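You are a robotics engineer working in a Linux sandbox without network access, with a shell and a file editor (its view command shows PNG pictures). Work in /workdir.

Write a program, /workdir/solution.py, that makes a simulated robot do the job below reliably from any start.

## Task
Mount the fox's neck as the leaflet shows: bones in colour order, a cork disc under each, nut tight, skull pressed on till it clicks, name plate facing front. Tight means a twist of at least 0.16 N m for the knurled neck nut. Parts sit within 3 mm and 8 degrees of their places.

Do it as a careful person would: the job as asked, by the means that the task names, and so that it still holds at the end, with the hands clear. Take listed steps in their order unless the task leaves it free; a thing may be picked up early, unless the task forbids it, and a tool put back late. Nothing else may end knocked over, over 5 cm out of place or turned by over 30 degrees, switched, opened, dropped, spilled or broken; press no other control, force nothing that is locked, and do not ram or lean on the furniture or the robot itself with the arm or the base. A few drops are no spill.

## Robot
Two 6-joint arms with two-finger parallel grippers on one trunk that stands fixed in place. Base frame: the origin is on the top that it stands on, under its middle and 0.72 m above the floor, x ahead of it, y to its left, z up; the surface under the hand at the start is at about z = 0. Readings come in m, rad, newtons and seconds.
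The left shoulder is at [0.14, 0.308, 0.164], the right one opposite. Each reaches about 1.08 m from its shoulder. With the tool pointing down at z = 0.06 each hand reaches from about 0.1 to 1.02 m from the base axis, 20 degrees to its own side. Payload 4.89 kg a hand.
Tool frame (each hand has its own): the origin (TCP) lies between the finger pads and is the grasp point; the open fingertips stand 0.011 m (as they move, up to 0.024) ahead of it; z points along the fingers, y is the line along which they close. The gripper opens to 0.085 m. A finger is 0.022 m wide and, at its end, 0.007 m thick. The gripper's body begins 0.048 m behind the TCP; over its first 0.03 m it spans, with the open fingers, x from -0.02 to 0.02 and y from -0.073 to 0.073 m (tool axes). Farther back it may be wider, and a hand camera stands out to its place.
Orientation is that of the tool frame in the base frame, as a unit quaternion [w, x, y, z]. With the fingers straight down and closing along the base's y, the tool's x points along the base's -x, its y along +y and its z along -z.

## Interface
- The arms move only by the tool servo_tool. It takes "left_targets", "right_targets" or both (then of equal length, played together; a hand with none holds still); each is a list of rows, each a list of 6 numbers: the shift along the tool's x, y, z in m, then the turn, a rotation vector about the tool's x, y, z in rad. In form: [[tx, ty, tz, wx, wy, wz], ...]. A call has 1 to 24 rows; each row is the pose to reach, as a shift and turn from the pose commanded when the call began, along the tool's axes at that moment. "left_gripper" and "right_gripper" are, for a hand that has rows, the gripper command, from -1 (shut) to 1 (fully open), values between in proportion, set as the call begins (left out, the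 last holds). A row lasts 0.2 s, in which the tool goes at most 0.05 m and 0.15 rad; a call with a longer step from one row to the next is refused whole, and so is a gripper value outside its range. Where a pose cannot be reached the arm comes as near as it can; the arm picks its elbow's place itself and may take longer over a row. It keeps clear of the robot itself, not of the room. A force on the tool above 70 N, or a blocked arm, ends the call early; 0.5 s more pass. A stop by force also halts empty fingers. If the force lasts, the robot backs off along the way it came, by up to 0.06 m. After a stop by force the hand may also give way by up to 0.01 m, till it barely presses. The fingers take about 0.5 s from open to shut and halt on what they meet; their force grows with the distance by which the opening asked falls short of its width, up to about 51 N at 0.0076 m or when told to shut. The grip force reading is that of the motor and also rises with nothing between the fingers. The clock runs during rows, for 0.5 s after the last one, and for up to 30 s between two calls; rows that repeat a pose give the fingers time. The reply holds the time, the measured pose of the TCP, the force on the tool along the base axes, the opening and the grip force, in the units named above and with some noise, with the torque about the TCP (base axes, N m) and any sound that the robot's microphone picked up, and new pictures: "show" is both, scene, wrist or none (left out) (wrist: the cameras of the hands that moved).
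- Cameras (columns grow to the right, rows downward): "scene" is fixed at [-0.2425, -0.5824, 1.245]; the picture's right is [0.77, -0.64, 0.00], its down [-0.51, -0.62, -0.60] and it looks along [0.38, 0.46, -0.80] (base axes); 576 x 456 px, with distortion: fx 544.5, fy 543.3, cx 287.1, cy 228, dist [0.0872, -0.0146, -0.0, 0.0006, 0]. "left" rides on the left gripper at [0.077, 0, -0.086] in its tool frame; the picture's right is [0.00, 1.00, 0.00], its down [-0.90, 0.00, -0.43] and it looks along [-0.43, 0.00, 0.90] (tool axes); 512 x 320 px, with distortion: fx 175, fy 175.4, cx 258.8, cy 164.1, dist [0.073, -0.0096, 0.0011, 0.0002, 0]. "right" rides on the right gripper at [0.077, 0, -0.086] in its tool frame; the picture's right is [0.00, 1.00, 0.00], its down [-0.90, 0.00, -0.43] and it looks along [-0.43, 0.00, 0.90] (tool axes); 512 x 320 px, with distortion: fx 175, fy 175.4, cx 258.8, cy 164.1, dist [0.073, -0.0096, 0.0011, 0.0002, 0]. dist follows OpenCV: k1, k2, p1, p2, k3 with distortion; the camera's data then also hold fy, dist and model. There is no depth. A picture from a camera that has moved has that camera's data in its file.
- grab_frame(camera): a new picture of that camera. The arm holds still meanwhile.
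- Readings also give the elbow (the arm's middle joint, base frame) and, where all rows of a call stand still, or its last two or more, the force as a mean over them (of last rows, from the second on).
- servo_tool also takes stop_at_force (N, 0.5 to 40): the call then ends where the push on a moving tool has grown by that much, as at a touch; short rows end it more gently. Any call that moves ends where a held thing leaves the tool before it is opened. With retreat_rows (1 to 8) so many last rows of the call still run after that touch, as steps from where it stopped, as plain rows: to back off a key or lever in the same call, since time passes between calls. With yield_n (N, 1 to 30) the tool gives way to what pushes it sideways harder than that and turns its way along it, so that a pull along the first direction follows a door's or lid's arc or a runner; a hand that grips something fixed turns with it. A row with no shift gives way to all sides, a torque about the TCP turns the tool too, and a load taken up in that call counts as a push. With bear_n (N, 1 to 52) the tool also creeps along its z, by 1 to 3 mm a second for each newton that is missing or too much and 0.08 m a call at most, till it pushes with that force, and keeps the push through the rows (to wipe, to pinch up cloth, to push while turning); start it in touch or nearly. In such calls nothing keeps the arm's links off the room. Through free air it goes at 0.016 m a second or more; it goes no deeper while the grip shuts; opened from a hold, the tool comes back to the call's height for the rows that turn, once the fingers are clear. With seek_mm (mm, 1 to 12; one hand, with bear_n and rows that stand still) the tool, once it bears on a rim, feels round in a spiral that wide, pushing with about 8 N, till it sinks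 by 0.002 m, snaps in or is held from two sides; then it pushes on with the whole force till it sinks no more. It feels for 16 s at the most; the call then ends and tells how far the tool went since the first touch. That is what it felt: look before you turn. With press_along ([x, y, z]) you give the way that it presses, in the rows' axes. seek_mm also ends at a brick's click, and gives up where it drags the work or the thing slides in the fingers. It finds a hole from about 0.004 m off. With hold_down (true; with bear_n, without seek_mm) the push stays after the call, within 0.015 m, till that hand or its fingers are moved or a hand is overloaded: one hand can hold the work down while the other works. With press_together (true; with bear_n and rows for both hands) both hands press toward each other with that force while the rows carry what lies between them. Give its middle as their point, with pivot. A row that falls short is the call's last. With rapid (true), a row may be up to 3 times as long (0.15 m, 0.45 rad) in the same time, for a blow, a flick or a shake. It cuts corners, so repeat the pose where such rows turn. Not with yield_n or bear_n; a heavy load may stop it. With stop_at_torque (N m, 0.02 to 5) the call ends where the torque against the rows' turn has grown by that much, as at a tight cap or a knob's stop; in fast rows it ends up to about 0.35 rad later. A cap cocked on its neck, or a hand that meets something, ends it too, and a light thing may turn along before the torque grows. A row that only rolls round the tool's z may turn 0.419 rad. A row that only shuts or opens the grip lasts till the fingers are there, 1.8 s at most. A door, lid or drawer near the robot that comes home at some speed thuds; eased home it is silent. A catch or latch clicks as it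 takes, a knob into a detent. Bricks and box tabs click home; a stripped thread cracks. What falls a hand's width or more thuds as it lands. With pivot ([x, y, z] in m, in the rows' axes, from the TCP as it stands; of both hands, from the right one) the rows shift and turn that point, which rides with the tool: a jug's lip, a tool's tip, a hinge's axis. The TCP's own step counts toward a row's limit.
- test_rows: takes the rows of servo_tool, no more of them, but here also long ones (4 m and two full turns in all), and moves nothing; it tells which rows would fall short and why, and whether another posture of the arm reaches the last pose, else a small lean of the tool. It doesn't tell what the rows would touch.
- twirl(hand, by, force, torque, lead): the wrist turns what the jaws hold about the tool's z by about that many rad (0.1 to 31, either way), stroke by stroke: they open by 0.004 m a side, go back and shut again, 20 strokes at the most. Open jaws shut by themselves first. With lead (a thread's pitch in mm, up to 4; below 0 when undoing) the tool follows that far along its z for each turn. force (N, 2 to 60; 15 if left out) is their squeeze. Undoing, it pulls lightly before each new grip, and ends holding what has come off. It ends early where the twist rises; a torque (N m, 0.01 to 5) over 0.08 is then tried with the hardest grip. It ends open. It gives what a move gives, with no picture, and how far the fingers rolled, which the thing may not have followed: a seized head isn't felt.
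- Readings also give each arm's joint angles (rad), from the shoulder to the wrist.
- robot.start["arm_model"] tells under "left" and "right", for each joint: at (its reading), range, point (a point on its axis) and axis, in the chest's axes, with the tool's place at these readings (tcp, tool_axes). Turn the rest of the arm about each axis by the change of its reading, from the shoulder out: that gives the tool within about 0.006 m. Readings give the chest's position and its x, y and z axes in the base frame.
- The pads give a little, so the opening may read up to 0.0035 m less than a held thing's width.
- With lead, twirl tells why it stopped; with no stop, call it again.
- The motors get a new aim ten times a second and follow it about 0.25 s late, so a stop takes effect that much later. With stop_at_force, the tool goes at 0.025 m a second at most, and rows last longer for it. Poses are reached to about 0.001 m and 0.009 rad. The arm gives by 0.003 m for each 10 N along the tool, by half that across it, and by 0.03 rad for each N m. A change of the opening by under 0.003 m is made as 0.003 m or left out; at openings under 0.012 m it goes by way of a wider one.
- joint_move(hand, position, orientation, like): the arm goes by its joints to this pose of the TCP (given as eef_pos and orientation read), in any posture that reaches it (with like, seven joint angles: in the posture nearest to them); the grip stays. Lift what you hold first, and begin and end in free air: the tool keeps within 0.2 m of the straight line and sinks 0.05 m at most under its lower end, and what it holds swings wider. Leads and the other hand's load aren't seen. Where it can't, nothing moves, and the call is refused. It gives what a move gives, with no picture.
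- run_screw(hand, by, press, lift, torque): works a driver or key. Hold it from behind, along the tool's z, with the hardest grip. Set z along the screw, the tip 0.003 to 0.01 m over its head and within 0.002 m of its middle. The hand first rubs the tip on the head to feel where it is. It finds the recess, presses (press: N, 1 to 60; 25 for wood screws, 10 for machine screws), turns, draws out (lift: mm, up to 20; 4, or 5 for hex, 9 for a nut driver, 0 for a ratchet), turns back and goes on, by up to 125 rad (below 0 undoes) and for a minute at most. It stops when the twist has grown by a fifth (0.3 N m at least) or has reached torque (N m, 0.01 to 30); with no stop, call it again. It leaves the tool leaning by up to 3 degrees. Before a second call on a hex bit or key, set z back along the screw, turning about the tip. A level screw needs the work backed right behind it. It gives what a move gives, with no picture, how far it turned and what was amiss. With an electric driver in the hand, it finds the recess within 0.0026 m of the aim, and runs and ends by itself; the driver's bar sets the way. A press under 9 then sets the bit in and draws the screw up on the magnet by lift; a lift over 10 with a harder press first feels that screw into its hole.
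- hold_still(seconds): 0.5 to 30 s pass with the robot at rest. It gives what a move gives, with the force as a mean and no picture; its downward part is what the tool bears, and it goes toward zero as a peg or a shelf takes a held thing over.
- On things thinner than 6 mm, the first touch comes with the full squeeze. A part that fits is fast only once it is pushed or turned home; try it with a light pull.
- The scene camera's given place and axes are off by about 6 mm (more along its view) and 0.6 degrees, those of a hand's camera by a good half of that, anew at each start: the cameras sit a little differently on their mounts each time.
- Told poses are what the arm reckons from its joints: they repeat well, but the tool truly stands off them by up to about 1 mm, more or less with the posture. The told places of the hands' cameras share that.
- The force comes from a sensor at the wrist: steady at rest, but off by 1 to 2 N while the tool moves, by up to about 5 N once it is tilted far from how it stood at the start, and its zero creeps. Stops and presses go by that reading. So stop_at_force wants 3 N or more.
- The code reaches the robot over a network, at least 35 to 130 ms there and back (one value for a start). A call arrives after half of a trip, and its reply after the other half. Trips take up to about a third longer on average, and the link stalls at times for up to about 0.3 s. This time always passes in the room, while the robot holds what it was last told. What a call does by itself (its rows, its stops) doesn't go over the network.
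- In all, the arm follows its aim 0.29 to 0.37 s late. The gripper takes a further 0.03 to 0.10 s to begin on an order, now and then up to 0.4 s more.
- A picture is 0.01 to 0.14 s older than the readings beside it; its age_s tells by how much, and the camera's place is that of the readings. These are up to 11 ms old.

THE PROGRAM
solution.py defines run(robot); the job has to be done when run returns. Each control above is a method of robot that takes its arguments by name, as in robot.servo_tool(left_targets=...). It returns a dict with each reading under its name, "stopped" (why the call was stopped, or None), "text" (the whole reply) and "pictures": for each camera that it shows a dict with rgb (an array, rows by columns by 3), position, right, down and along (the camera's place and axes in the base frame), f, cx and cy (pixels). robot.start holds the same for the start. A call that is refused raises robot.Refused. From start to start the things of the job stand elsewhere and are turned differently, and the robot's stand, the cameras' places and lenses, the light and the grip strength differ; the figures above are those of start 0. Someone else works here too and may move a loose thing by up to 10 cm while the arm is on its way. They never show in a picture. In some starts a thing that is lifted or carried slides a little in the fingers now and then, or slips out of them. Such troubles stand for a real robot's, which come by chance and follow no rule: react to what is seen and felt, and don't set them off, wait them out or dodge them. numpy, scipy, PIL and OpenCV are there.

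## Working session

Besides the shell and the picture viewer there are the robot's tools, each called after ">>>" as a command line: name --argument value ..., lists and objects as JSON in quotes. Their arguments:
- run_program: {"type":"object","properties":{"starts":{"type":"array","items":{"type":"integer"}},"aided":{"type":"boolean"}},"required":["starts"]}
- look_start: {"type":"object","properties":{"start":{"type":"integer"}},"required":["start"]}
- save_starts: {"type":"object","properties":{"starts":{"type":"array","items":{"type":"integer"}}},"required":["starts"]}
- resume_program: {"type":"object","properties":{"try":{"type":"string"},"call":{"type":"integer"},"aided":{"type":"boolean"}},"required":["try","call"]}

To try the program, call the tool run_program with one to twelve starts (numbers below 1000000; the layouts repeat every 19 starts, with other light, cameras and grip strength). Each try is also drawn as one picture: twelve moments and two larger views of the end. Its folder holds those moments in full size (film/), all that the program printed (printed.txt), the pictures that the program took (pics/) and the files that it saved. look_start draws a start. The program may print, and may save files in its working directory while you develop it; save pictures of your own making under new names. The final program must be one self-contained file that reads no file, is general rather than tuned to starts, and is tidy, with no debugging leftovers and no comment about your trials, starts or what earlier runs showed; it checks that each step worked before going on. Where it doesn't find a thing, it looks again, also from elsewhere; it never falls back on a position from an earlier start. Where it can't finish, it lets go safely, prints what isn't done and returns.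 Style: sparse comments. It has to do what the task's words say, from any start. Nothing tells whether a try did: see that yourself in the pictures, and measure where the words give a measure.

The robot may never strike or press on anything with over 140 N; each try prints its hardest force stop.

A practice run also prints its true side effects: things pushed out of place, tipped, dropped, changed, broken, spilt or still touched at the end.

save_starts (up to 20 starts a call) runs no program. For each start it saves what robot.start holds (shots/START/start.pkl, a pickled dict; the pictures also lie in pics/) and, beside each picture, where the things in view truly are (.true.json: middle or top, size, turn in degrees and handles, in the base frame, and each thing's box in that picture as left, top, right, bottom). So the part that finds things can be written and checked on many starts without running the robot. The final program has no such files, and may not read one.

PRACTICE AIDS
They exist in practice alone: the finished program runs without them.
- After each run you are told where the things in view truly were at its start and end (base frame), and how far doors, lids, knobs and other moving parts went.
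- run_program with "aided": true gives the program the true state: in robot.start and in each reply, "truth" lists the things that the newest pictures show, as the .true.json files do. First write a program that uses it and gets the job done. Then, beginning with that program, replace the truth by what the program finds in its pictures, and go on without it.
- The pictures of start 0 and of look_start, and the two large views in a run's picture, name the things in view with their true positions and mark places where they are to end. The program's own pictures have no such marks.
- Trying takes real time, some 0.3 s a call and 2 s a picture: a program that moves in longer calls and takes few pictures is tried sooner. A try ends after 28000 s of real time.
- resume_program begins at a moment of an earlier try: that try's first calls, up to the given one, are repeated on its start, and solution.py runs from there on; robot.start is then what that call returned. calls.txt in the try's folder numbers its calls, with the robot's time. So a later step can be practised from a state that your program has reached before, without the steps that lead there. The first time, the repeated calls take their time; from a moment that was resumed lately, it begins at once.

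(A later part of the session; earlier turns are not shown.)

View /workdir/v/c.png

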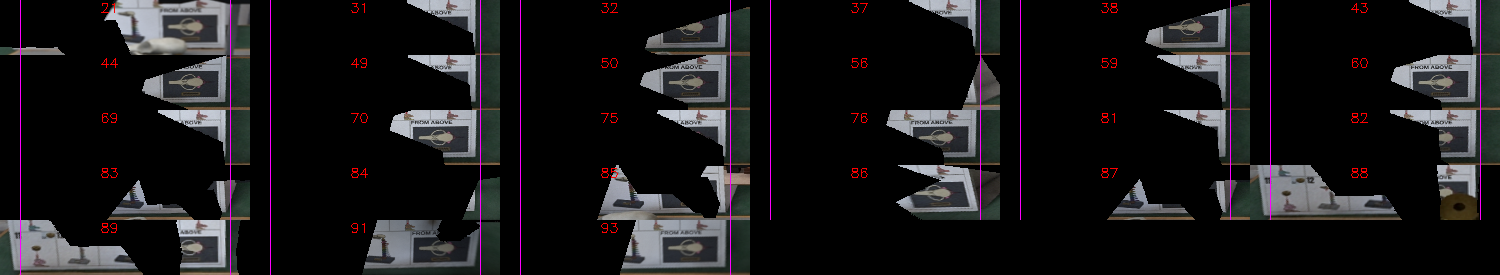

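```bash
cd /workdir && ls && wc -l src/*.py && cat build.sh && cat src/k_job.py
```

```text
body.py
build.sh
chk.sh
crop.py
dev.py
dev2.py
dev3.py
e.py
fing.py
geo.py
geofit.py
kin.py
l2.sh
layouts.py
lg.sh
lib0.py
lib1.py
lib2.py
lib3.py
mock.py
pics
refcal.pkl
refcal.py
refcal2.pkl
runs
scen1.py
scen2.py
scen_lib.py
shots
show.py
skullfit.py
solution.py
src
src_016
src_024
src_025
src_mid
st.py
start0
sub.py
t.py
t10.py
t11.py
t12.py
t13.py
t14.py
t15.py
t16.py
t17.py
t2.py
t3.py
t4.py
t5.py
t6.py
t7.py
t8.py
t9.py
v
   92 src/a_base.py
   20 src/a_debug.py
  197 src/b_parts.py
  167 src/c_view.py
  241 src/d_sight.py
  170 src/e_linkage.py
  213 src/f_arm.py
  206 src/g_scene.py
   57 src/h_grasp.py
  139 src/i_cell.py
  170 src/j_handler.py
  297 src/k_job.py
 1969 total
#!/bin/bash
cd /workdir
if [ "$1" = final ]; then cat src/*.py | grep -v '#dbg' > solution.py; else cat src/*.py $1 > solution.py; fi
python3 -c "import ast;ast.parse(open('solution.py').read())" && wc -l solution.py


# The job.

TIGHT = 0.18
FIRM = 60
# The skull's top and the underside of its jaw, from its seat, before it has clicked home.
CROWN = np.array([0.003, 0, 0.047])
JAW = np.array([0.09, 0, 0.0045])


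class Job(Handler):
    def over_rod(self, yaw):
        return flat(*ROD_FOOT[:2], ROD_LENGTH, yaw)

    def present(self, arm, target):
        """Carries the held part to a pose, and measures there how it lies in the fingers."""
        arm.travel(target @ inv(arm.in_hand))
        part = arm.part
        spread = [0.003, 0.0007, 0.002, 0.02, 0.05, 0.04 * bool(part.period)]
        if part is NUT:
            spread = [0.002, 0.0007, 0, 0, 0, 0]
        T, score = refine([arm.look()], part, arm.part_pose, spread, (6, 4, 2.5, 1.5, 1.5))
        D = inv(arm.part_pose) @ T  #dbg
        note('in hand', part.name, (put(D, part.grip) - part.grip) * 1e3, np.degrees(rotvec(D[:3, :3])), '%.2f' % score)  #dbg
        if score < 0.3 and part not in (PLATE, DISC):
            raise Trouble(f'the {part.name} has shifted in the fingers')
        if score >= 0.3 and not (part is PLATE and gap(T, arm.part_pose)[0] < 0.002):
            arm.in_hand = inv(arm.pose) @ T

    def find_hole(self, arm, target, spacing):
        """Lowers the held part until the rod's tip is in its hole; returns the force in free air."""
        for offset in np.r_[ring(0, 0.004, 1), ring(spacing, 0.004, 6), ring(2 * spacing, 0.004, 12)]:
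            over = moved(target, offset)
            arm.move(moved(arm.aim, UP * max(over[2, 3] - arm.part_pose[2, 3], 0)), over @ inv(arm.in_hand), step=0.01)
            arm.settle(over)
            unloaded = arm.force
            if not arm.feel(-UP * 0.012, 3.5, 0.0012) or arm.part_pose[2, 3] < target[2, 3] - 0.004:
                return unloaded
        raise Missed(f'the {arm.part.name} did not go onto the rod')

    def slide_down(self, arm, height, unloaded, bears):
        """Guides the held part down the rod to a height, giving way to the rod's side push.

        Where it bears on something at that height, it has to be felt to do so.
        """
        stalls, end = 0, height - 0.007 * bears
        while arm.part_pose[2, 3] > end + 0.0012:
            on_taper = arm.part_pose[2, 3] > arm.plinth[2, 3] + SQUARE_LENGTH - 0.006
            way = min(arm.part_pose[2, 3] - height - 0.006, 0.03 if on_taper else 0.06)
            step = 0.002 if on_taper else 0.005
            if way < 0.004:
                way, step = arm.part_pose[2, 3] - end, 0.0015
            if arm.feel(-UP * way, 4 + 1.5 * stalls, step):
                if arm.part_pose[2, 3] < height + 0.004:
                    return
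                stalls += 1
                if stalls > 8:
                    raise Trouble(f'the {arm.part.name} sticks on the rod')
            push = (arm.force - unloaded) * [1, 1, 0]
            if norm(push) > 1.2:
                arm.follow([moved(arm.aim, push / norm(push) * min(0.0002 * norm(push), 0.001))])
        if bears:
            raise Missed(f'nothing was felt under the {arm.part.name}')

    def insert(self, arm, mouth, least, most):
        """Lowers the held part into a close fit, where it has to sink by between two depths."""
        over = moved(mouth, UP * 0.005)
        arm.move(moved(over, UP * 0.015) @ inv(arm.in_hand), over @ inv(arm.in_hand), step=0.01)
        arm.settle(over)
        for radius, force in ((0, 4), (0, 10), (0.002, 4), (0.004, 4), (0, 10)):
            if radius:
                arm.seek(8, radius)
            if not arm.feel(UP * (mouth[2, 3] - most - arm.part_pose[2, 3]), force, 0.0015):
                break
            if arm.part_pose[2, 3] < mouth[2, 3] - least:
                return
        raise Missed(f'the {arm.part.name} did not go into its place')

    def thread(self, arm, part):
        """Slips the collar, a disc or a bone over the rod."""
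        self.pick(part)
        tip = arm.plinth @ self.over_rod(self.rod_yaw(arm) - np.pi)
        height = (arm.plinth @ self.scene.seat(part))[2, 3]
        if arm.grasp.T[2, 2] < -0.95:
            # The rod fits only this far between fingers that point straight down.
            height = max(height + 0.002, tip[2, 3] - 0.06)
        elif part is DISC:
            height += 0.0045
        self.present(arm, moved(tip, UP * 0.03))
        self.slide_down(arm, height, self.find_hole(arm, tip, 0.0015), part is not DISC)

    def set_plate(self, arm):
        seat = self.scene.seat(PLATE)
        self.make_way(arm)
        views = []
        for shift in (0, -0.05):
            arm.travel(arm.plinth @ moved(seat, (shift, 0, 0.06)) @ mounting_grasp(PLATE, 0, 0).T, OPEN)
            views.append(arm.look())
        plinth, share = sight_slot(views, arm.plinth)
        note('slot', put(plinth, SLOT_FLOOR) * 1e3, np.degrees(yaw_of(plinth)), '%.2f' % share)  #dbg
        if share < 0.4:
            raise Missed('the slot was not seen')
        self.pick(PLATE)
        self.present(arm, plinth @ moved(seat, (-0.03, 0, 0.031)))
        self.insert(arm, plinth @ moved(seat, -UP * SLOT_FLOOR[2]), 0.0065, 0.017)

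    def set_nut(self, arm):
        self.pick(NUT)
        tip = arm.plinth @ self.over_rod(np.pi)
        self.present(arm, moved(tip, UP * 0.03))
        self.insert(arm, tip, 0.008, 0.026)

    def touch(self, arm, surface, opening):
        """Feels for a surface with the fingertips; returns how far above its expected pose it is."""
        tool = surface @ pose(UP * fingertip(opening), hand_axes(np.pi, 0))
        arm.travel(moved(tool, UP * 0.035), opening)
        if not arm.feel(-UP * 0.025, 4):
            arm.feel(-UP * 0.02, 4, 0.0015)
        note('touch %.1f' % ((arm.pose[2, 3] - tool[2, 3]) * 1e3))  #dbg
        return arm.pose[2, 3] - tool[2, 3]

    def bears_twist(self, arm):
        """Whether the nut between the fingers resists a slow turn with the twist that is asked for."""
        unloaded = arm.twist
        arm.grip(NUT.width - 0.01)
        note('twist %.3f %.3f' % (unloaded, arm.twist))  #dbg
        rows = [arm.aim @ flat(0, 0, 0, 0.005 * i) for i in range(1, 25)]
        tight = arm.has_part() and (arm.send(rows, stop_at_torque=max(TIGHT + unloaded - arm.twist, 0.02))
                                    or arm.twist - unloaded > TIGHT)
        note('twist %.3f' % arm.twist)  #dbg
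        arm.grip(arm.grasp.opening)
        return bool(tight)

    def tighten(self, arm):
        """Runs the nut down until it is tight, and feels that it is down."""
        seat = arm.plinth @ self.scene.mounted[-1].T @ flat(0, 0, 0, -np.pi / 2)
        arm.grasp = mounting_grasp(NUT, 0, 0, 0.006)
        working = seat @ arm.grasp.T

        def reach_down():
            arm.travel(moved(working, UP * 0.04), arm.grasp.opening)
            if arm.feel(-UP * 0.04, 4):
                raise Trouble('the fingers did not get round the nut')

        reach_down()
        for _ in range(6):
            stopped = arm.twirl(2, TIGHT + 0.04)
            arm.grip(arm.grasp.opening)
            if stopped and self.bears_twist(arm):
                break
            arm.move(working)
        else:
            raise Trouble('the nut is not tight')
        arm.release()
        if self.touch(arm, moved(seat, UP * NUT.height), 0.013) > 0.003:
            reach_down()
            arm.twirl(-1.5, 1.0)
            arm.release()
            raise Trouble('the nut jammed before it was down')
        arm.withdraw()

    def push(self, arm, force):
        """Pushes down until the skull clicks, the force is reached or the fingers slide; then eases off."""
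        touching, unloaded = arm.pose, arm.force[2]
        while not self.clicked and arm.force[2] - unloaded < force and gap(arm.pose, touching)[0] < 0.004:
            if arm.follow([moved(arm.aim, -UP * 0.002)]):
                break
        arm.follow([arm.pose])

    def prop_snout(self, arm):
        """Puts the shut fingers under the skull's jaw; returns the way back, or None if there is no way."""
        for yaw in (-2.0, -2.1, -1.9):
            shelf = arm.plinth @ self.scene.seat(SKULL) @ pose(JAW, hand_axes(yaw, 1.47)) @ pose((-0.011, 0, -0.008))
            below = moved(shelf, -UP * 0.011)
            beside = below @ pose((0, 0, -0.037))
            if arm.try_travel(beside, 0):
                arm.move(below, shelf, step=0.008)
                return below, beside
        return None

    def press_skull(self, arm, helper):
        """Sets the skull on the rod and presses it until it clicks."""
        self.pick(SKULL)
        self.clicked = False
        tip, seat = arm.plinth @ self.over_rod(np.pi / 2), arm.plinth @ self.scene.seat(SKULL)
        self.present(arm, moved(tip, UP * 0.035))
        self.slide_down(arm, seat[2, 3] + 0.002, self.find_hole(arm, tip, 0.001), True)
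        note('seated skull', (arm.part_pose - seat)[:3, 3] * 1e3)  #dbg
        self.snap(arm, helper, seat)  #dbg
    def snap(self, arm, helper, seat):  #dbg
        arm.grip(0)
        self.push(arm, 0.35 * arm.reading('grip_force'))
        skull, arm.part = Thing(SKULL, seat, 0), None
        self.scene.loose.append(skull)
        # A harder push may slide the pads, and the loose skull nods forward unless its snout is propped.
        way_back = not self.clicked and self.prop_snout(helper)
        if way_back:
            arm.release()
            helper.look()  #dbg
            if abs(self.touch(arm, seat @ pose(CROWN), 0)) < 0.007:
                self.push(arm, FIRM)
            helper.look()  #dbg
            arm.withdraw()
            helper.move(*way_back, step=0.01)
        else:
            self.push(arm, FIRM)
            arm.release()
        if not self.clicked:
            raise Trouble('the skull did not click')
        self.scene.loose.remove(skull)
        self.scene.mount(SKULL)

    def confirm(self, views):
        """Makes sure that the part mounted last sits in its place; if not, it counts as loose again."""
        last = self.scene.mounted[-1]
        seat = Thing(last.part, self.scene.plinth @ last.T)

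        def sits(thing):
            return thing and np.less(gap(thing.T, seat.T), (0.01, 0.1)).all()

        if views and sits(self.scene.sight_last(views)):
            return
        views = self.look_round(seat.middle)
        seen = self.scene.sight_last(views)
        if sits(seen):
            return
        self.scene.mounted.pop()
        if seen:
            self.scene.loose.append(seen)
            raise Trouble(f'the {last.part.name} sits askew')
        self.scene.misses.append(seat)
        self.scene.find_missing(views)
        raise Missed(f'the {last.part.name} is not in its place')

    def mount(self, number):
        part, views = STEPS[number], []
        arm = self.arm_for(part)
        if part is SKULL:
            return self.press_skull(arm, self.right)
        if len(self.scene.mounted) == number:
            if part is PLATE:
                self.set_plate(arm)
            elif part is NUT:
                self.set_nut(arm)
            else:
                self.thread(arm, part)
            note('seated', part.name, (arm.part_pose - arm.plinth @ self.scene.seat(part))[:3, 3] * 1e3)  #dbg
            self.scene.mount(part)
            arm.release()
            if part is not PLATE:
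                views = [arm.look()]
        self.confirm(views)
        if part is NUT:
            self.make_way(arm)
            self.tighten(arm)

    def attempt(self, name, action, *arguments):
        """Runs an action; returns the trouble that it met, if any."""
        try:
            action(*arguments)
        except Exception as trouble:
            print(f'{name}: {trouble}')
            note('TROUBLE', trouble, '' if isinstance(trouble, Trouble) else traceback.format_exc())  #dbg
            return trouble
        return None

    def persist(self, number):
        """Mounts one part, in several tries if need be; returns whether it is done."""
        name, measured = STEPS[number].name, number > 0
        for _ in range(7):
            note('STEP', number, name); keep_state(self, number)  #dbg
            if not any(arm.part for arm in self.arms):
                measured = measured or not self.attempt('survey', self.prepare)
                if measured:
                    trouble = self.attempt(name, self.mount, number)
                    if not trouble:
                        return True
                    measured = not isinstance(trouble, Missed)
            self.attempt('freeing the hands', self.recover)
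        return False

    def run(self):
        for number in range(len(STEPS)):
            if not self.persist(number):
                print('Not done:', ', '.join(part.name for part in STEPS[number:]))
                break
        else:
            print('Done.')
        for arm in self.arms:
            if arm.part:
                self.attempt('letting go', self.set_down, arm, arm.part_pose[2, 3] - BOARD_TOP)
            self.attempt('parking', self.park, arm)


def run(robot):
    Job(robot).run()
```

```bash
cd /workdir && cat src/j_handler.py
```

```text
# Picking things up and putting them down.

class Handler(Cell):
    def arm_for(self, part):
        return self.right if part in BONES + [NUT] else self.left

    def mounting_grasps(self, thing):
        """The grasps from which a thing can go straight to its place, the handiest first."""
        part = thing.part
        if not thing.upright:
            return []
        on_stand = self.scene.stand_under(part, thing.T)
        from_above = part in (PLATE, NUT, SKULL) or part is DISC and not on_stand
        liked = 0.6 if self.arm_for(part) is self.left else 0.0
        turns = liked - np.pi - yaw_of(thing.T) + np.radians(sorted(range(-165, 181, 15), key=abs))
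        return [mounting_grasp(part, turn, 0 if from_above else TILT, -np.inf if on_stand else 0)
                for turn in ([0] if part.period else turns)]

    def rated(self, arm, thing, grasps, least=0.0025, without=None):
        """The grasps that leave the hand some room on its way down, each with that room (up to 7 mm)."""
        room, wide = arm.measurer([thing, without]), hand_balls(OPEN)
        for grasp in grasps:
            narrow, spare = hand_balls(grasp.opening), 0.007
            for rise, balls, need in [(0, narrow, 0), (0.015, narrow, 0), (0.035, narrow, 0), (HOVER, wide, 0.01)]:
                if spare > least:
                    spare = min(spare, room(arm.linkage.inverse(moved(thing.T @ grasp.T, UP * rise)), balls) - need)
            if spare > least:
                yield spare, grasp

    def best_reached(self, thing, choices):
        """Of choices (cost, arm, grasp), the arm and grasp of the cheapest that has a way there."""
        for _, arm, grasp in sorted(choices, key=lambda choice: choice[0])[:6]:
            if arm.route(moved(thing.T @ grasp.T, UP * HOVER), OPEN):
                return arm, grasp
        return None

    def pick(self, part):
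        """Gets a part into the hand that mounts it."""
        arm = self.arm_for(part)
        for _ in range(8):
            thing = self.whereabouts(part)
            self.make_way(arm)
            choice = self.best_reached(thing, [(-round(spare / 0.0015), arm, grasp) for spare, grasp
                                               in self.rated(arm, thing, self.mounting_grasps(thing))])
            if not choice:
                self.lay_ready(thing)
            elif self.take(thing, *choice):
                return
        raise Trouble(f'the {part.name} could not be picked up')

    def lay_ready(self, thing, neighbours=7):
        """Moves a thing to a free place and stands it up, or else takes away what is in the way."""
        for arm in self.arms:
            self.park(arm)
        grasps, choices = list(loose_grasps(thing, self.scene.floor(thing.middle))), []
        for arm in self.nearer_first(thing.middle):
            for spare, grasp in self.rated(arm, thing, grasps, -0.0015):
                for fault, _ in ways_down(thing.part, inv(grasp.T), grasp.opening)[:1]:
                    choices.append((round(fault - 60 * spare + 2 * (spare < 0.001), 1), arm, grasp))
        choice = self.best_reached(thing, choices)
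        if choice:
            note('lay ready', thing.part.name, choice[0].side, 'of', len(choices), 'width %.1f' % (choice[1].width * 1e3))  #dbg
            if self.take(thing, *choice):
                self.put_down(choice[0])
            return
        for other in sorted(self.scene.loose, key=lambda t: norm(t.middle - thing.middle))[1:1 + neighbours]:
            if any(any(self.rated(arm, thing, grasps, -0.0015, other)) for arm in self.arms):
                self.lay_ready(other, 0) if other.sure else self.examine(other)
                return
        thing.sure = 0
        raise Trouble(f'the {thing.part.name} lies where no hand gets at it')

    def take(self, thing, arm, grasp):
        """Looks at a thing from above and picks it up; returns False if it is not as was thought."""
        part, expected = thing.part, thing.T
        arm.travel(moved(thing.T @ grasp.T, UP * HOVER), OPEN)
        views = [arm.look()]
        self.scene.recheck(views, 0.15)
        self.scene.find_missing(views)
        if thing in self.scene.loose and part in (SKULL, PLATE) and thing.upright:
            self.measure_closely(arm, thing, views)
        shift, turn = gap(thing.T, expected)
        if (thing not in self.scene.loose or not thing.sure or shift > 0.012 or turn > 0.4
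                or not any(self.rated(arm, thing, [grasp], -0.002))):
            return False
        tool = thing.T @ grasp.T
        note('take', part.name, thing.T[:3, 3] * 1e3, np.degrees(rotvec(thing.T[:3, :3])), 'yaw %.2f tilt %.2f' % (wrap(np.arctan2(-tool[0, 1], tool[1, 1])), np.arcsin(tool[2, 0])))  #dbg
        arm.grasp, thing.sure = grasp, 0
        arm.move(moved(tool, UP * 0.05), moved(tool, UP * 0.035), opening=grasp.opening)
        arm.feel(-UP * 0.027, 4)
        arm.feel(UP * (tool[2, 3] - arm.aim[2, 3]), 4, 0.002)
        if arm.pose[2, 3] > tool[2, 3] + 0.003:
            arm.withdraw()
            raise Trouble(f'the fingers met something on the way to the {part.name}')
        arm.grip(grasp.width - 0.007)
        if not arm.has_part() or abs(arm.reading('gripper_width') - grasp.width + MM) > 0.004:
            self.scene.misses.append(thing)
            arm.release()
            raise Trouble(f'the {part.name} did not sit in the fingers as it should')
        self.scene.loose.remove(thing)
        arm.part, arm.in_hand = part, inv(arm.pose) @ thing.T
        across = put(arm.in_hand, part.core)[:, 1]
        arm.in_hand[1, 3] -= (across.min() + across.max()) / 2
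        if not part.period:
            arm.in_hand = arm.in_hand @ flat(0, 0, 0, np.arctan2(grasp.T[0, 1], -grasp.T[1, 1]))
        arm.move(moved(arm.aim, UP * 0.015), moved(arm.aim, UP * HOVER), step=0.01)
        return True

    def measure_closely(self, arm, thing, views):
        """Measures the skull or the standing plate from both sides."""
        hover = arm.aim
        for side in (1, -1):
            if any(arm.try_travel(moved(hover, hover[:3, 1] * side * way + UP * 0.01)) for way in (0.05, 0.03)):
                views.append(arm.look())
        arm.travel(hover)
        if thing.part is SKULL:
            thing.T, score = refine(views, SKULL, thing.T, [0.003, 0.003, 0.002, 0.1, 0.1, 0.1], (6, 4, 3, 2, 1.5))
        else:
            shape = HOLDER if self.scene.stand_under(PLATE, thing.T) else PLATE
            T, score = refine(views, shape, thing.T, [0.003, 0.003, 0, 0, 0, 0.03], (4, 3, 2, 1.5))
            thing.T = plate_way_round(views, T, T)
        note('measured closely %.2f' % score)  #dbg
        if score < 0.3:
            thing.sure = 0

    def free_places(self, arm):
        """Poses in which the held part can be let go, such that it is then easy to take hold of."""
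        part, user = arm.part, self.arm_for(arm.part)
        room, boxes, hand = arm.measurer(), self.scene.obstacles(), hand_balls(arm.grasp.opening)
        spots = [spot for spot in grid(self.scene.board, BOARD_HALF - 0.04, BOARD_TOP, 0.03).reshape(-1, 3)
                 if boxes.reach(spot) > 0.02]
        spots.sort(key=lambda spot: 0.1 * norm(spot - arm.part_pose[:3, 3]) - min(boxes.reach(spot), 0.08))
        yaws = yaw_of(self.scene.plinth @ self.scene.seat(part)) + np.radians(sorted(range(-150, 181, 30), key=abs))
        for _, way in ways_down(part, arm.in_hand, arm.grasp.opening):
            cradles = [t.T for t in self.scene.stands if t.part is part is SKULL and lean_of(way) < 0.01]
            for T in itertools.chain(cradles, (flat(*spot, yaw) @ way for spot in spots for yaw in yaws)):
                tool, stood = T @ inv(arm.in_hand), Thing(part, flat(*T[:3, 3], yaw_of(T)))
                if (all(room(arm.linkage.inverse(moved(tool, UP * rise)), hand) > 0.004 for rise in (0, HOVER))
                        and (any(T is U for U in cradles) or boxes.distance(carried(T, part_balls(part))) > 0.012)
                        and (lean_of(T) > 0.6 or any(self.rated(user, stood, self.mounting_grasps(stood))))):
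                    yield T

    def put_down(self, arm):
        for place in itertools.islice(self.free_places(arm), 10):
            note('put down', arm.part.name, place[:3, 3] * 1e3, 'yaw %.0f lean %.0f' % (np.degrees(yaw_of(place)), np.degrees(lean_of(place))))  #dbg
            if arm.try_travel(moved(place, UP * HOVER) @ inv(arm.in_hand)):
                return self.set_down(arm, HOVER)
        raise Trouble(f'there is no free place for the {arm.part.name}')

    def set_down(self, arm, height):
        """Lowers the held part by about a height until it touches, and lets go."""
        if not arm.feel(-UP * (height - 0.008), 4):
            arm.feel(-UP * 0.014, 3.5, 0.0015)
        self.scene.loose.append(Thing(arm.part, arm.part_pose, 0))
        arm.release()

    def recover(self):
        """Frees both hands after a mishap."""
        for arm in self.arms:
            if gap(arm.aim, arm.pose)[0] > 0.002:
                arm.move(arm.pose)
            if arm.part:
                on_rod = self.scene.from_rod(arm.part_pose) < 0.02
                clear = self.scene.plinth[2, 3] + ROD_LENGTH + 0.02 if on_rod else 0.08
                arm.move(moved(arm.aim, UP * max(clear - arm.part_pose[2, 3], 0)), step=0.01)
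                self.put_down(arm)
            elif arm.grasp and arm.measurer()(arm.joints, arm.balls()) < 0.006:
                arm.release()
```

```bash
cd /workdir && cat src/a_base.py src/a_debug.py src/b_parts.py
```

```text
"""Mounts the fox's neck: collar, name plate, eight discs and bones, nut, skull."""
import copy
import itertools

import cv2
import numpy as np
from scipy.spatial.transform import Rotation

MM = 0.001
UP = np.array([0.0, 0.0, 1.0])


class Trouble(Exception):
    """A step did not work out; it may be tried again."""


class Missed(Trouble):
    """The plinth may not be where it was measured."""


def rot(v):
    return cv2.Rodrigues(np.array(v, float))[0]


def rotvec(R):
    v = np.array([R[2, 1] - R[1, 2], R[0, 2] - R[2, 0], R[1, 0] - R[0, 1]]) / 2
    if np.trace(R) < -0.9:
        return cv2.Rodrigues(np.ascontiguousarray(R))[0].ravel()
    return v / np.sinc(np.arctan2(norm(v), (np.trace(R) - 1) / 2) / np.pi)


def norm(v):
    return np.linalg.norm(v, axis=-1)


def wrap(a):
    return (a + np.pi) % (2 * np.pi) - np.pi


def pose(p=(0, 0, 0), R=np.eye(3)):
    T = np.eye(4)
    T[:3, :3], T[:3, 3] = R, p
    return T


def flat(x, y, z, yaw=0.0):
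    return pose((x, y, z), rot((0, 0, yaw)))


def inv(T):
    return pose(-T[:3, :3].T @ T[:3, 3], T[:3, :3].T)


def put(T, points):
    return np.asarray(points, float) @ T[:3, :3].T + T[:3, 3]


def moved(T, shift):
    return pose(shift) @ T


def nudged(T, d, about=np.zeros(3)):
    """T shifted by d[:3] and turned by d[3:] about a point, all in its own axes."""
    return T @ pose(about + d[:3], rot(d[3:6])) @ pose(-about)


def blend(A, B, share):
    return pose(A[:3, 3] + share * (B[:3, 3] - A[:3, 3]),
                A[:3, :3] @ rot(share * rotvec(A[:3, :3].T @ B[:3, :3])))


def gap(A, B):
    """Distance and angle between two poses."""
    return norm(A[:3, 3] - B[:3, 3]), norm(rotvec(A[:3, :3].T @ B[:3, :3]))


def covers(T, half, points):
    """Whether points lie over a rectangle."""
    return (np.abs(put(inv(T), points)[..., :2]) < half).all(-1)


def yaw_of(T):
    return np.arctan2(T[1, 0], T[0, 0])


def level_frame(T, point):
    """The level frame at a point of a posed thing."""
    return flat(*put(T, point), yaw_of(T))


def lean_of(T):
    return np.arccos(np.clip(T[2, 2], -1, 1))
import pickle, time, traceback  #dbg
np.set_printoptions(precision=1, suppress=True, linewidth=200)  #dbg
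LOG = []  #dbg
def note(*a):  #dbg
    with open('log.txt', 'a') as f: print(*a, file=f)  #dbg
def keep_view(arm, frame):  #dbg
    LOG.append(0); last = {k: v for k, v in arm.cell.reply.items() if k not in ('pictures', 'arm_model')}  #dbg
    state = dict(mount=arm.mount, colour=arm.board_colour, part=arm.part and arm.part.name, in_hand=arm.in_hand, plinth=arm.plinth)  #dbg
    s = arm.cell.scene; state['scene'] = dict(board=s.board, plinth=s.plinth, **{k: [(t.part.name, t.T, t.sure) for t in getattr(s, k)] for k in ('loose', 'stands', 'mounted', 'misses')})  #dbg
    pickle.dump(dict(pic=frame['pictures'][arm.side], hand=arm.side, last=last, truth=frame.get('truth'), **state), open('v%03d.pkl' % len(LOG), 'wb'))  #dbg
    note('   view v%03d' % len(LOG))  #dbg
def trace(arm, poses, options):  #dbg
    o = arm.cell.reply; T = arm.pose  #dbg
    extra = [l[:230] for l in o['text'].split('\n') if not l.startswith(('left', 'right', 'chest', 'time_s'))]  #dbg
    opt = {k: v for k, v in options.items() if 'targets' not in k and 'gripper' not in k}  #dbg
    note('%6.1f' % o['time_s'], arm.side[0], len(poses), 'P' if arm.part else 'T', (arm.part_pose if arm.part else T)[:3, 3] * 1e3, 'e', (T[:3, 3] - poses[-1][:3, 3]) * 1e3 if poses else '', 'F', arm.force, 'w %.1f' % (arm.reading('gripper_width') * 1e3), *opt.values(), *extra)  #dbg
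def keep_state(job, number):  #dbg
    if job.scene.plinth is None: return  #dbg
    pack = lambda things: [(t.part.name, t.T) for t in things]; s = job.scene  #dbg
    pickle.dump(dict(board=s.board, plinth=s.plinth, loose=pack(s.loose), stands=pack(s.stands), mounted=pack(s.mounted), time=job.reply['time_s'], arms=[dict(mount=a.mount, board_colour=a.board_colour, plinth=a.plinth, aim=a.aim, opening=a.opening) for a in job.arms]), open('state%02d.pkl' % number, 'wb'))  #dbg


# Shapes of the things, as unions of convex solids.

def ring(radius, z, count=24):
    a = np.arange(count) * 2 * np.pi / count
    return np.c_[radius * np.cos(a), radius * np.sin(a), np.full(count, z)]


def drum(*sections):
    return np.concatenate([ring(radius, z) for radius, z in sections])


def oblong(x, y, z, centre=(0, 0)):
    return np.array([[x, y, z], [-x, y, z], [-x, -y, z], [x, -y, z]]) + [*centre, 0]


def block(x, y, z0, z1, centre=(0, 0)):
    return np.r_[oblong(x, y, z0, centre), oblong(x, y, z1, centre)]


def egg(centre, radii, turn=0.0):
    ball = drum(*[(np.cos(a), np.sin(a)) for a in np.radians(range(-90, 91, 30))])[::2]
    return (ball * radii) @ rot((0, 0, turn)).T + centre


def tubes(path, radius):
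    return [np.r_[egg(a, radius), egg(b, radius)] for a, b in zip(path, path[1:])]


def mirrored(solids):
    return solids + [solid * [1, -1, 1] for solid in solids]


class Part:
    """A kind of thing. Its sizes are given in mm, from the lower end of its hole.

    grip is the point between the pads, low the height of the fingers' lowest point, and period
    the turn after which it looks the same (0 if it is round). Once dropped, it may rest with any
    of downs pointing down; its first few solids, the core, are then pinched across one of axes.
    """

    def __init__(self, name, solids, hue, saturation, width=0, grip=(0, 0, 0), low=1.2, period=2 * np.pi, hole=0,
                 downs=(), core=1, axes=(2,)):
        self.name, self.hue, self.saturation, self.period = name, np.radians(hue), saturation, period
        self.width, self.grip, self.low, self.hole = width * MM, np.array(grip) * MM, low * MM, hole * MM
        self.set_solids([solid * MM for solid in solids])
        self.core, self.axes = np.concatenate(self.solids[:core]), axes
        self.rests = [np.eye(4)] + [self.resting(rot((0, np.arctan2(np.hypot(x, y), -z), 0)) @ rot((0, 0, -np.arctan2(y, x))))
                                    for x, y, z in downs]

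    def set_solids(self, solids):
        self.solids, self.points = solids, np.concatenate(solids)
        self.height = self.points[:, 2].max()
        self.radius = norm(self.points[:, :2]).max()

    def resting(self, R):
        """Its pose when it is turned by R and rests on the ground, over the origin."""
        return pose(-np.r_[(R @ self.grip)[:2], (self.points @ R[2]).min()], R)

    def lying(self, rest):
        """This kind of thing in a resting pose, as a kind of its own."""
        other = copy.copy(self)
        other.set_solids([put(rest, solid) for solid in self.solids])
        other.grip = put(rest, self.grip)
        if abs(rest[2, 2]) < 0.99:
            other.period, other.hole = 2 * np.pi, 0
        return other

    def likeness(self, view):
        """How much each pixel looks like this thing, up to 1."""
        hue = np.clip(2 - np.abs(wrap(view.hue - self.hue)) / (0.12 if 0.2 < self.hue < 1 else 0.2), 0, 1)
        strong = np.clip((view.saturation / self.saturation - 0.37) / 0.28, 0, 1)
        return hue * strong * np.clip((view.rgb.max(2) / view.level - 0.2) / 0.15, 0, 1)

    def contrast(self, view):
        """An image that is high on this thing and falls off evenly across its outline."""
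        c = chroma(view.rgb) * np.exp(-1j * self.hue)
        return np.maximum(c.real - np.abs(c.imag), 0).astype(np.float32)

    def colour_fit(self, rgb):
        hue = wrap(np.angle(chroma(rgb)) - self.hue) / (0.19 if 0.2 < self.hue < 1 else 0.3)
        saturation = np.log((1.001 - rgb.min() / rgb.max()) / self.saturation) / 0.38
        return 1 / (1 + hue ** 4 + saturation ** 4)


class Pale(Part):
    """Lighter than the board where it is lit, and a little warmer."""

    def likeness(self, view):
        light = np.clip(np.log(view.rgb.min(2) / view.level + 0.01) / 0.55, -0.4, 1)
        warm = np.interp(view.saturation * np.cos(view.hue - self.hue), (-0.06, 0.08, 0.2, 0.3), (-0.6, 0.8, 0.8, -0.5))
        return np.clip(light + warm, -0.5, 1.6)

    def contrast(self, view):
        return view.rgb.min(2)

    def colour_fit(self, rgb):
        return 1 / (1 + ((1 - rgb.min() / rgb.max()) / 0.3) ** 4)


class Dark(Part):
    """Black, with a label in the given colour."""

    def label(self, view):
        return Part.likeness(self, view)

    def likeness(self, view):
        return np.maximum(np.clip((0.6 - view.rgb.max(2) / view.level) / 0.35, 0, 1), self.label(view))

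    def contrast(self, view):
        return -view.rgb[..., 2] - 0.5 * view.rgb[..., 0]

    def colour_fit(self, rgb):
        return float(rgb.min() > 0.7 * rgb.max() or rgb[0] > rgb[1] > rgb[2])


class Slate(Part):
    def likeness(self, view):
        return np.clip(view.saturation * np.cos(view.hue - self.hue) / self.saturation, -0.3, 1.5)

    def contrast(self, view):
        return -view.rgb[..., 0]

    def colour_fit(self, rgb):
        return float(rgb[2] > rgb[0])


def chroma(rgb):
    """A colour as a complex number whose angle is its hue."""
    return rgb @ (np.array([2, -1, -1]) / 6 ** 0.5 + np.array([0, 1j, -1j]) / 2 ** 0.5)


def bone(colour, hue, saturation, length, width, wing=(4.3, 9.0, 3.7), sweep=0.11):
    body = drum((9.6, 0), (10.4, 1.1), (10.4, 15.9), (9.6, 17))
    spine = egg(((length + 5.5) / 2, 0, 8.5), ((length - 26.5) / 2, 2.1, 4.6))
    side = [egg((-1.2, width / 2 - 0.3 - wing[1], 8.5), wing, sweep), egg((12.7, 8.35, 8.5), (3.5, 2.6, 6.5))]
    side += tubes([(4, 8, 8.5), (12, 8.3, 8.5), (17.3, 5.2, 8.5), (20.1, 0, 8.5)], 2.2)
    return Part(colour + ' bone', [body, spine] + mirrored(side), hue, saturation, width, (-2, 0, 8.5), hole=7.8,
                downs=[(-0.87, 0.5, 0)], core=None, axes=(0,))


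def skull_solids():
    cuts = [ring(1, 0, 16)[:, [2, 0, 1]] * (0, y, z) + (x, 0, middle) for x, y, middle, z
            in [(22, 18.5, 30, 15.5), (43, 13.5, 30.5, 13), (62, 10.8, 26, 9.5), (103, 7, 22, 5.3), (111.5, 5, 20, 3)]]
    arch = [(12.8, 21.7, 22.3), (24.3, 34.2, 23.8), (38.6, 34.4, 23.2), (54.3, 27.6, 23.1), (65.2, 12.5, 22.8)]
    jaw = [(13, 16.5, 17), (23, 14.5, 9), (68, 7, 9.5), (101, 3, 13)]
    return ([egg((10.6, 0, 28.9), (26.6, 21.6, 16.6)), np.concatenate(cuts[:3]), np.concatenate(cuts[2:]),
             drum((6, 0), (6, 14))] + mirrored(tubes(arch, 2.5) + tubes(jaw, 3.7)))


BONES = [bone('purple', -95, 0.5, 66, 38), bone('blue', -132, 0.65, 57, 42), bone('teal', -176, 0.6, 51, 44),
         bone('green', 122, 0.46, 47, 44), bone('yellow', 51, 0.66, 45, 42), bone('orange', 23, 0.69, 43, 40),
         bone('red', 1, 0.6, 52, 36), bone('pink', -32, 0.38, 36, 56, (7.1, 11.5, 3.7), 0.16)]
COLLAR = Part('collar', [drum((20, 0), (20, 8), (12, 18))], 22, 0.44, 40, (0, 0, 5), period=0, hole=10.5,
              downs=[(0, 0, 1), (1, 0, 0), (10, 0, 8)])
DISC = Part('cork disc', [drum((12, 0), (12, 4))], 32, 0.39, 24, (0, 0, 2), low=-3.5, period=0, hole=11, downs=[(1, 0, 0)])
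NUT = Part('nut', [drum((13, 5), (13, 13)), drum((6, 0), (6, 5))], 41, 0.57, 26, (0, 0, 9), low=2.4, period=0, hole=6,
           downs=[(0, 0, 1), (1, 0, 0), (5, 0, -7)])
PLATE = Dark('name plate', [block(28, 2.5, 0, 29)], 47, 0.55, 5, (12, 0, 22), low=15.6, period=np.pi,
             downs=[(0, -1, 0)], axes=(2, 1, 0))
PLATE_TOP = Dark('name plate', [block(28, 2.5, 9, 29)], 47, 0.55, period=np.pi)
LABEL = np.array([(x, 2.5, z) for x in (-25, 25) for z in (12, 27)]) * MM
HOLDER = Part('holder', [block(35.5, 10.7, -5, 8.2, (0.8, -0.3))], 31, 0.4)
SKULL = Pale('skull', skull_solids(), 45, 0.08, 42, (1, 0, 29), low=17.6, axes=(0,),
             downs=[(x, side * y, z) for x, y, z in [(1, 5, -8), (1, 5, 9), (2, 9, 1)] for side in (1, -1)])
PLINTH = Slate('plinth', [block(60, 100, -24, 0)], -138, 0.15, period=np.pi)

BOARD_HALF = np.array([0.16, 0.45])
BOARD_TOP = 0.009
PLINTH_HALF = np.array([0.06, 0.1])
PLINTH_HEIGHT = 0.024
# What a thing waits on: how high it holds the thing above the board, and its shape.
STANDS = {DISC: (0.009, [block(0.009, 0.009, -0.009, 0), block(0.004, 0.004, 0, 0.012)]),
          PLATE: (0.005, HOLDER.solids), SKULL: (0.003, [block(0.042, 0.02, -0.003, 0.012, (0.06, 0))])}
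# On the plinth, from the middle of its top; its front is toward -x.
ROD_FOOT = np.array([0.010, -0.030, 0.0])
ROD_LENGTH = 0.209
SQUARE_LENGTH = 0.1815
THREAD_PITCH = 0.001
SOCKET_DEPTH = 0.011
SLOT_FLOOR = np.array([-0.044, 0.0, -0.009])
SLOT_FRAME = oblong(0.0075, 0.0345, 0, SLOT_FLOOR[:2])
SLOT_MOUTH = oblong(0.0029, 0.02875, 0, SLOT_FLOOR[:2])


def fingertip(width):
    """How far the fingertips stand ahead of the TCP at an opening."""
    return np.sqrt(0.0575 ** 2 - (width / 2 - 0.0056) ** 2) - 0.033


def hand_solids(width):
    end, y = fingertip(width), width / 2
    return [block(0.02, 0.04, -0.08, -0.055)] + mirrored([
        block(0.0105, 0.0035, end - 0.0375, end - 0.0005, (0, y + 0.0035)),
        np.r_[oblong(0.0075, 0.006, end - 0.006, (0, y + 0.008)), oblong(0.01, 0.008, end - 0.036, (0, y + 0.01))],
        np.r_[oblong(0.016, 0.016, end - 0.042, (0, y + 0.019)), oblong(0.018, 0.025, -0.085, (0, 0.034))]])
```

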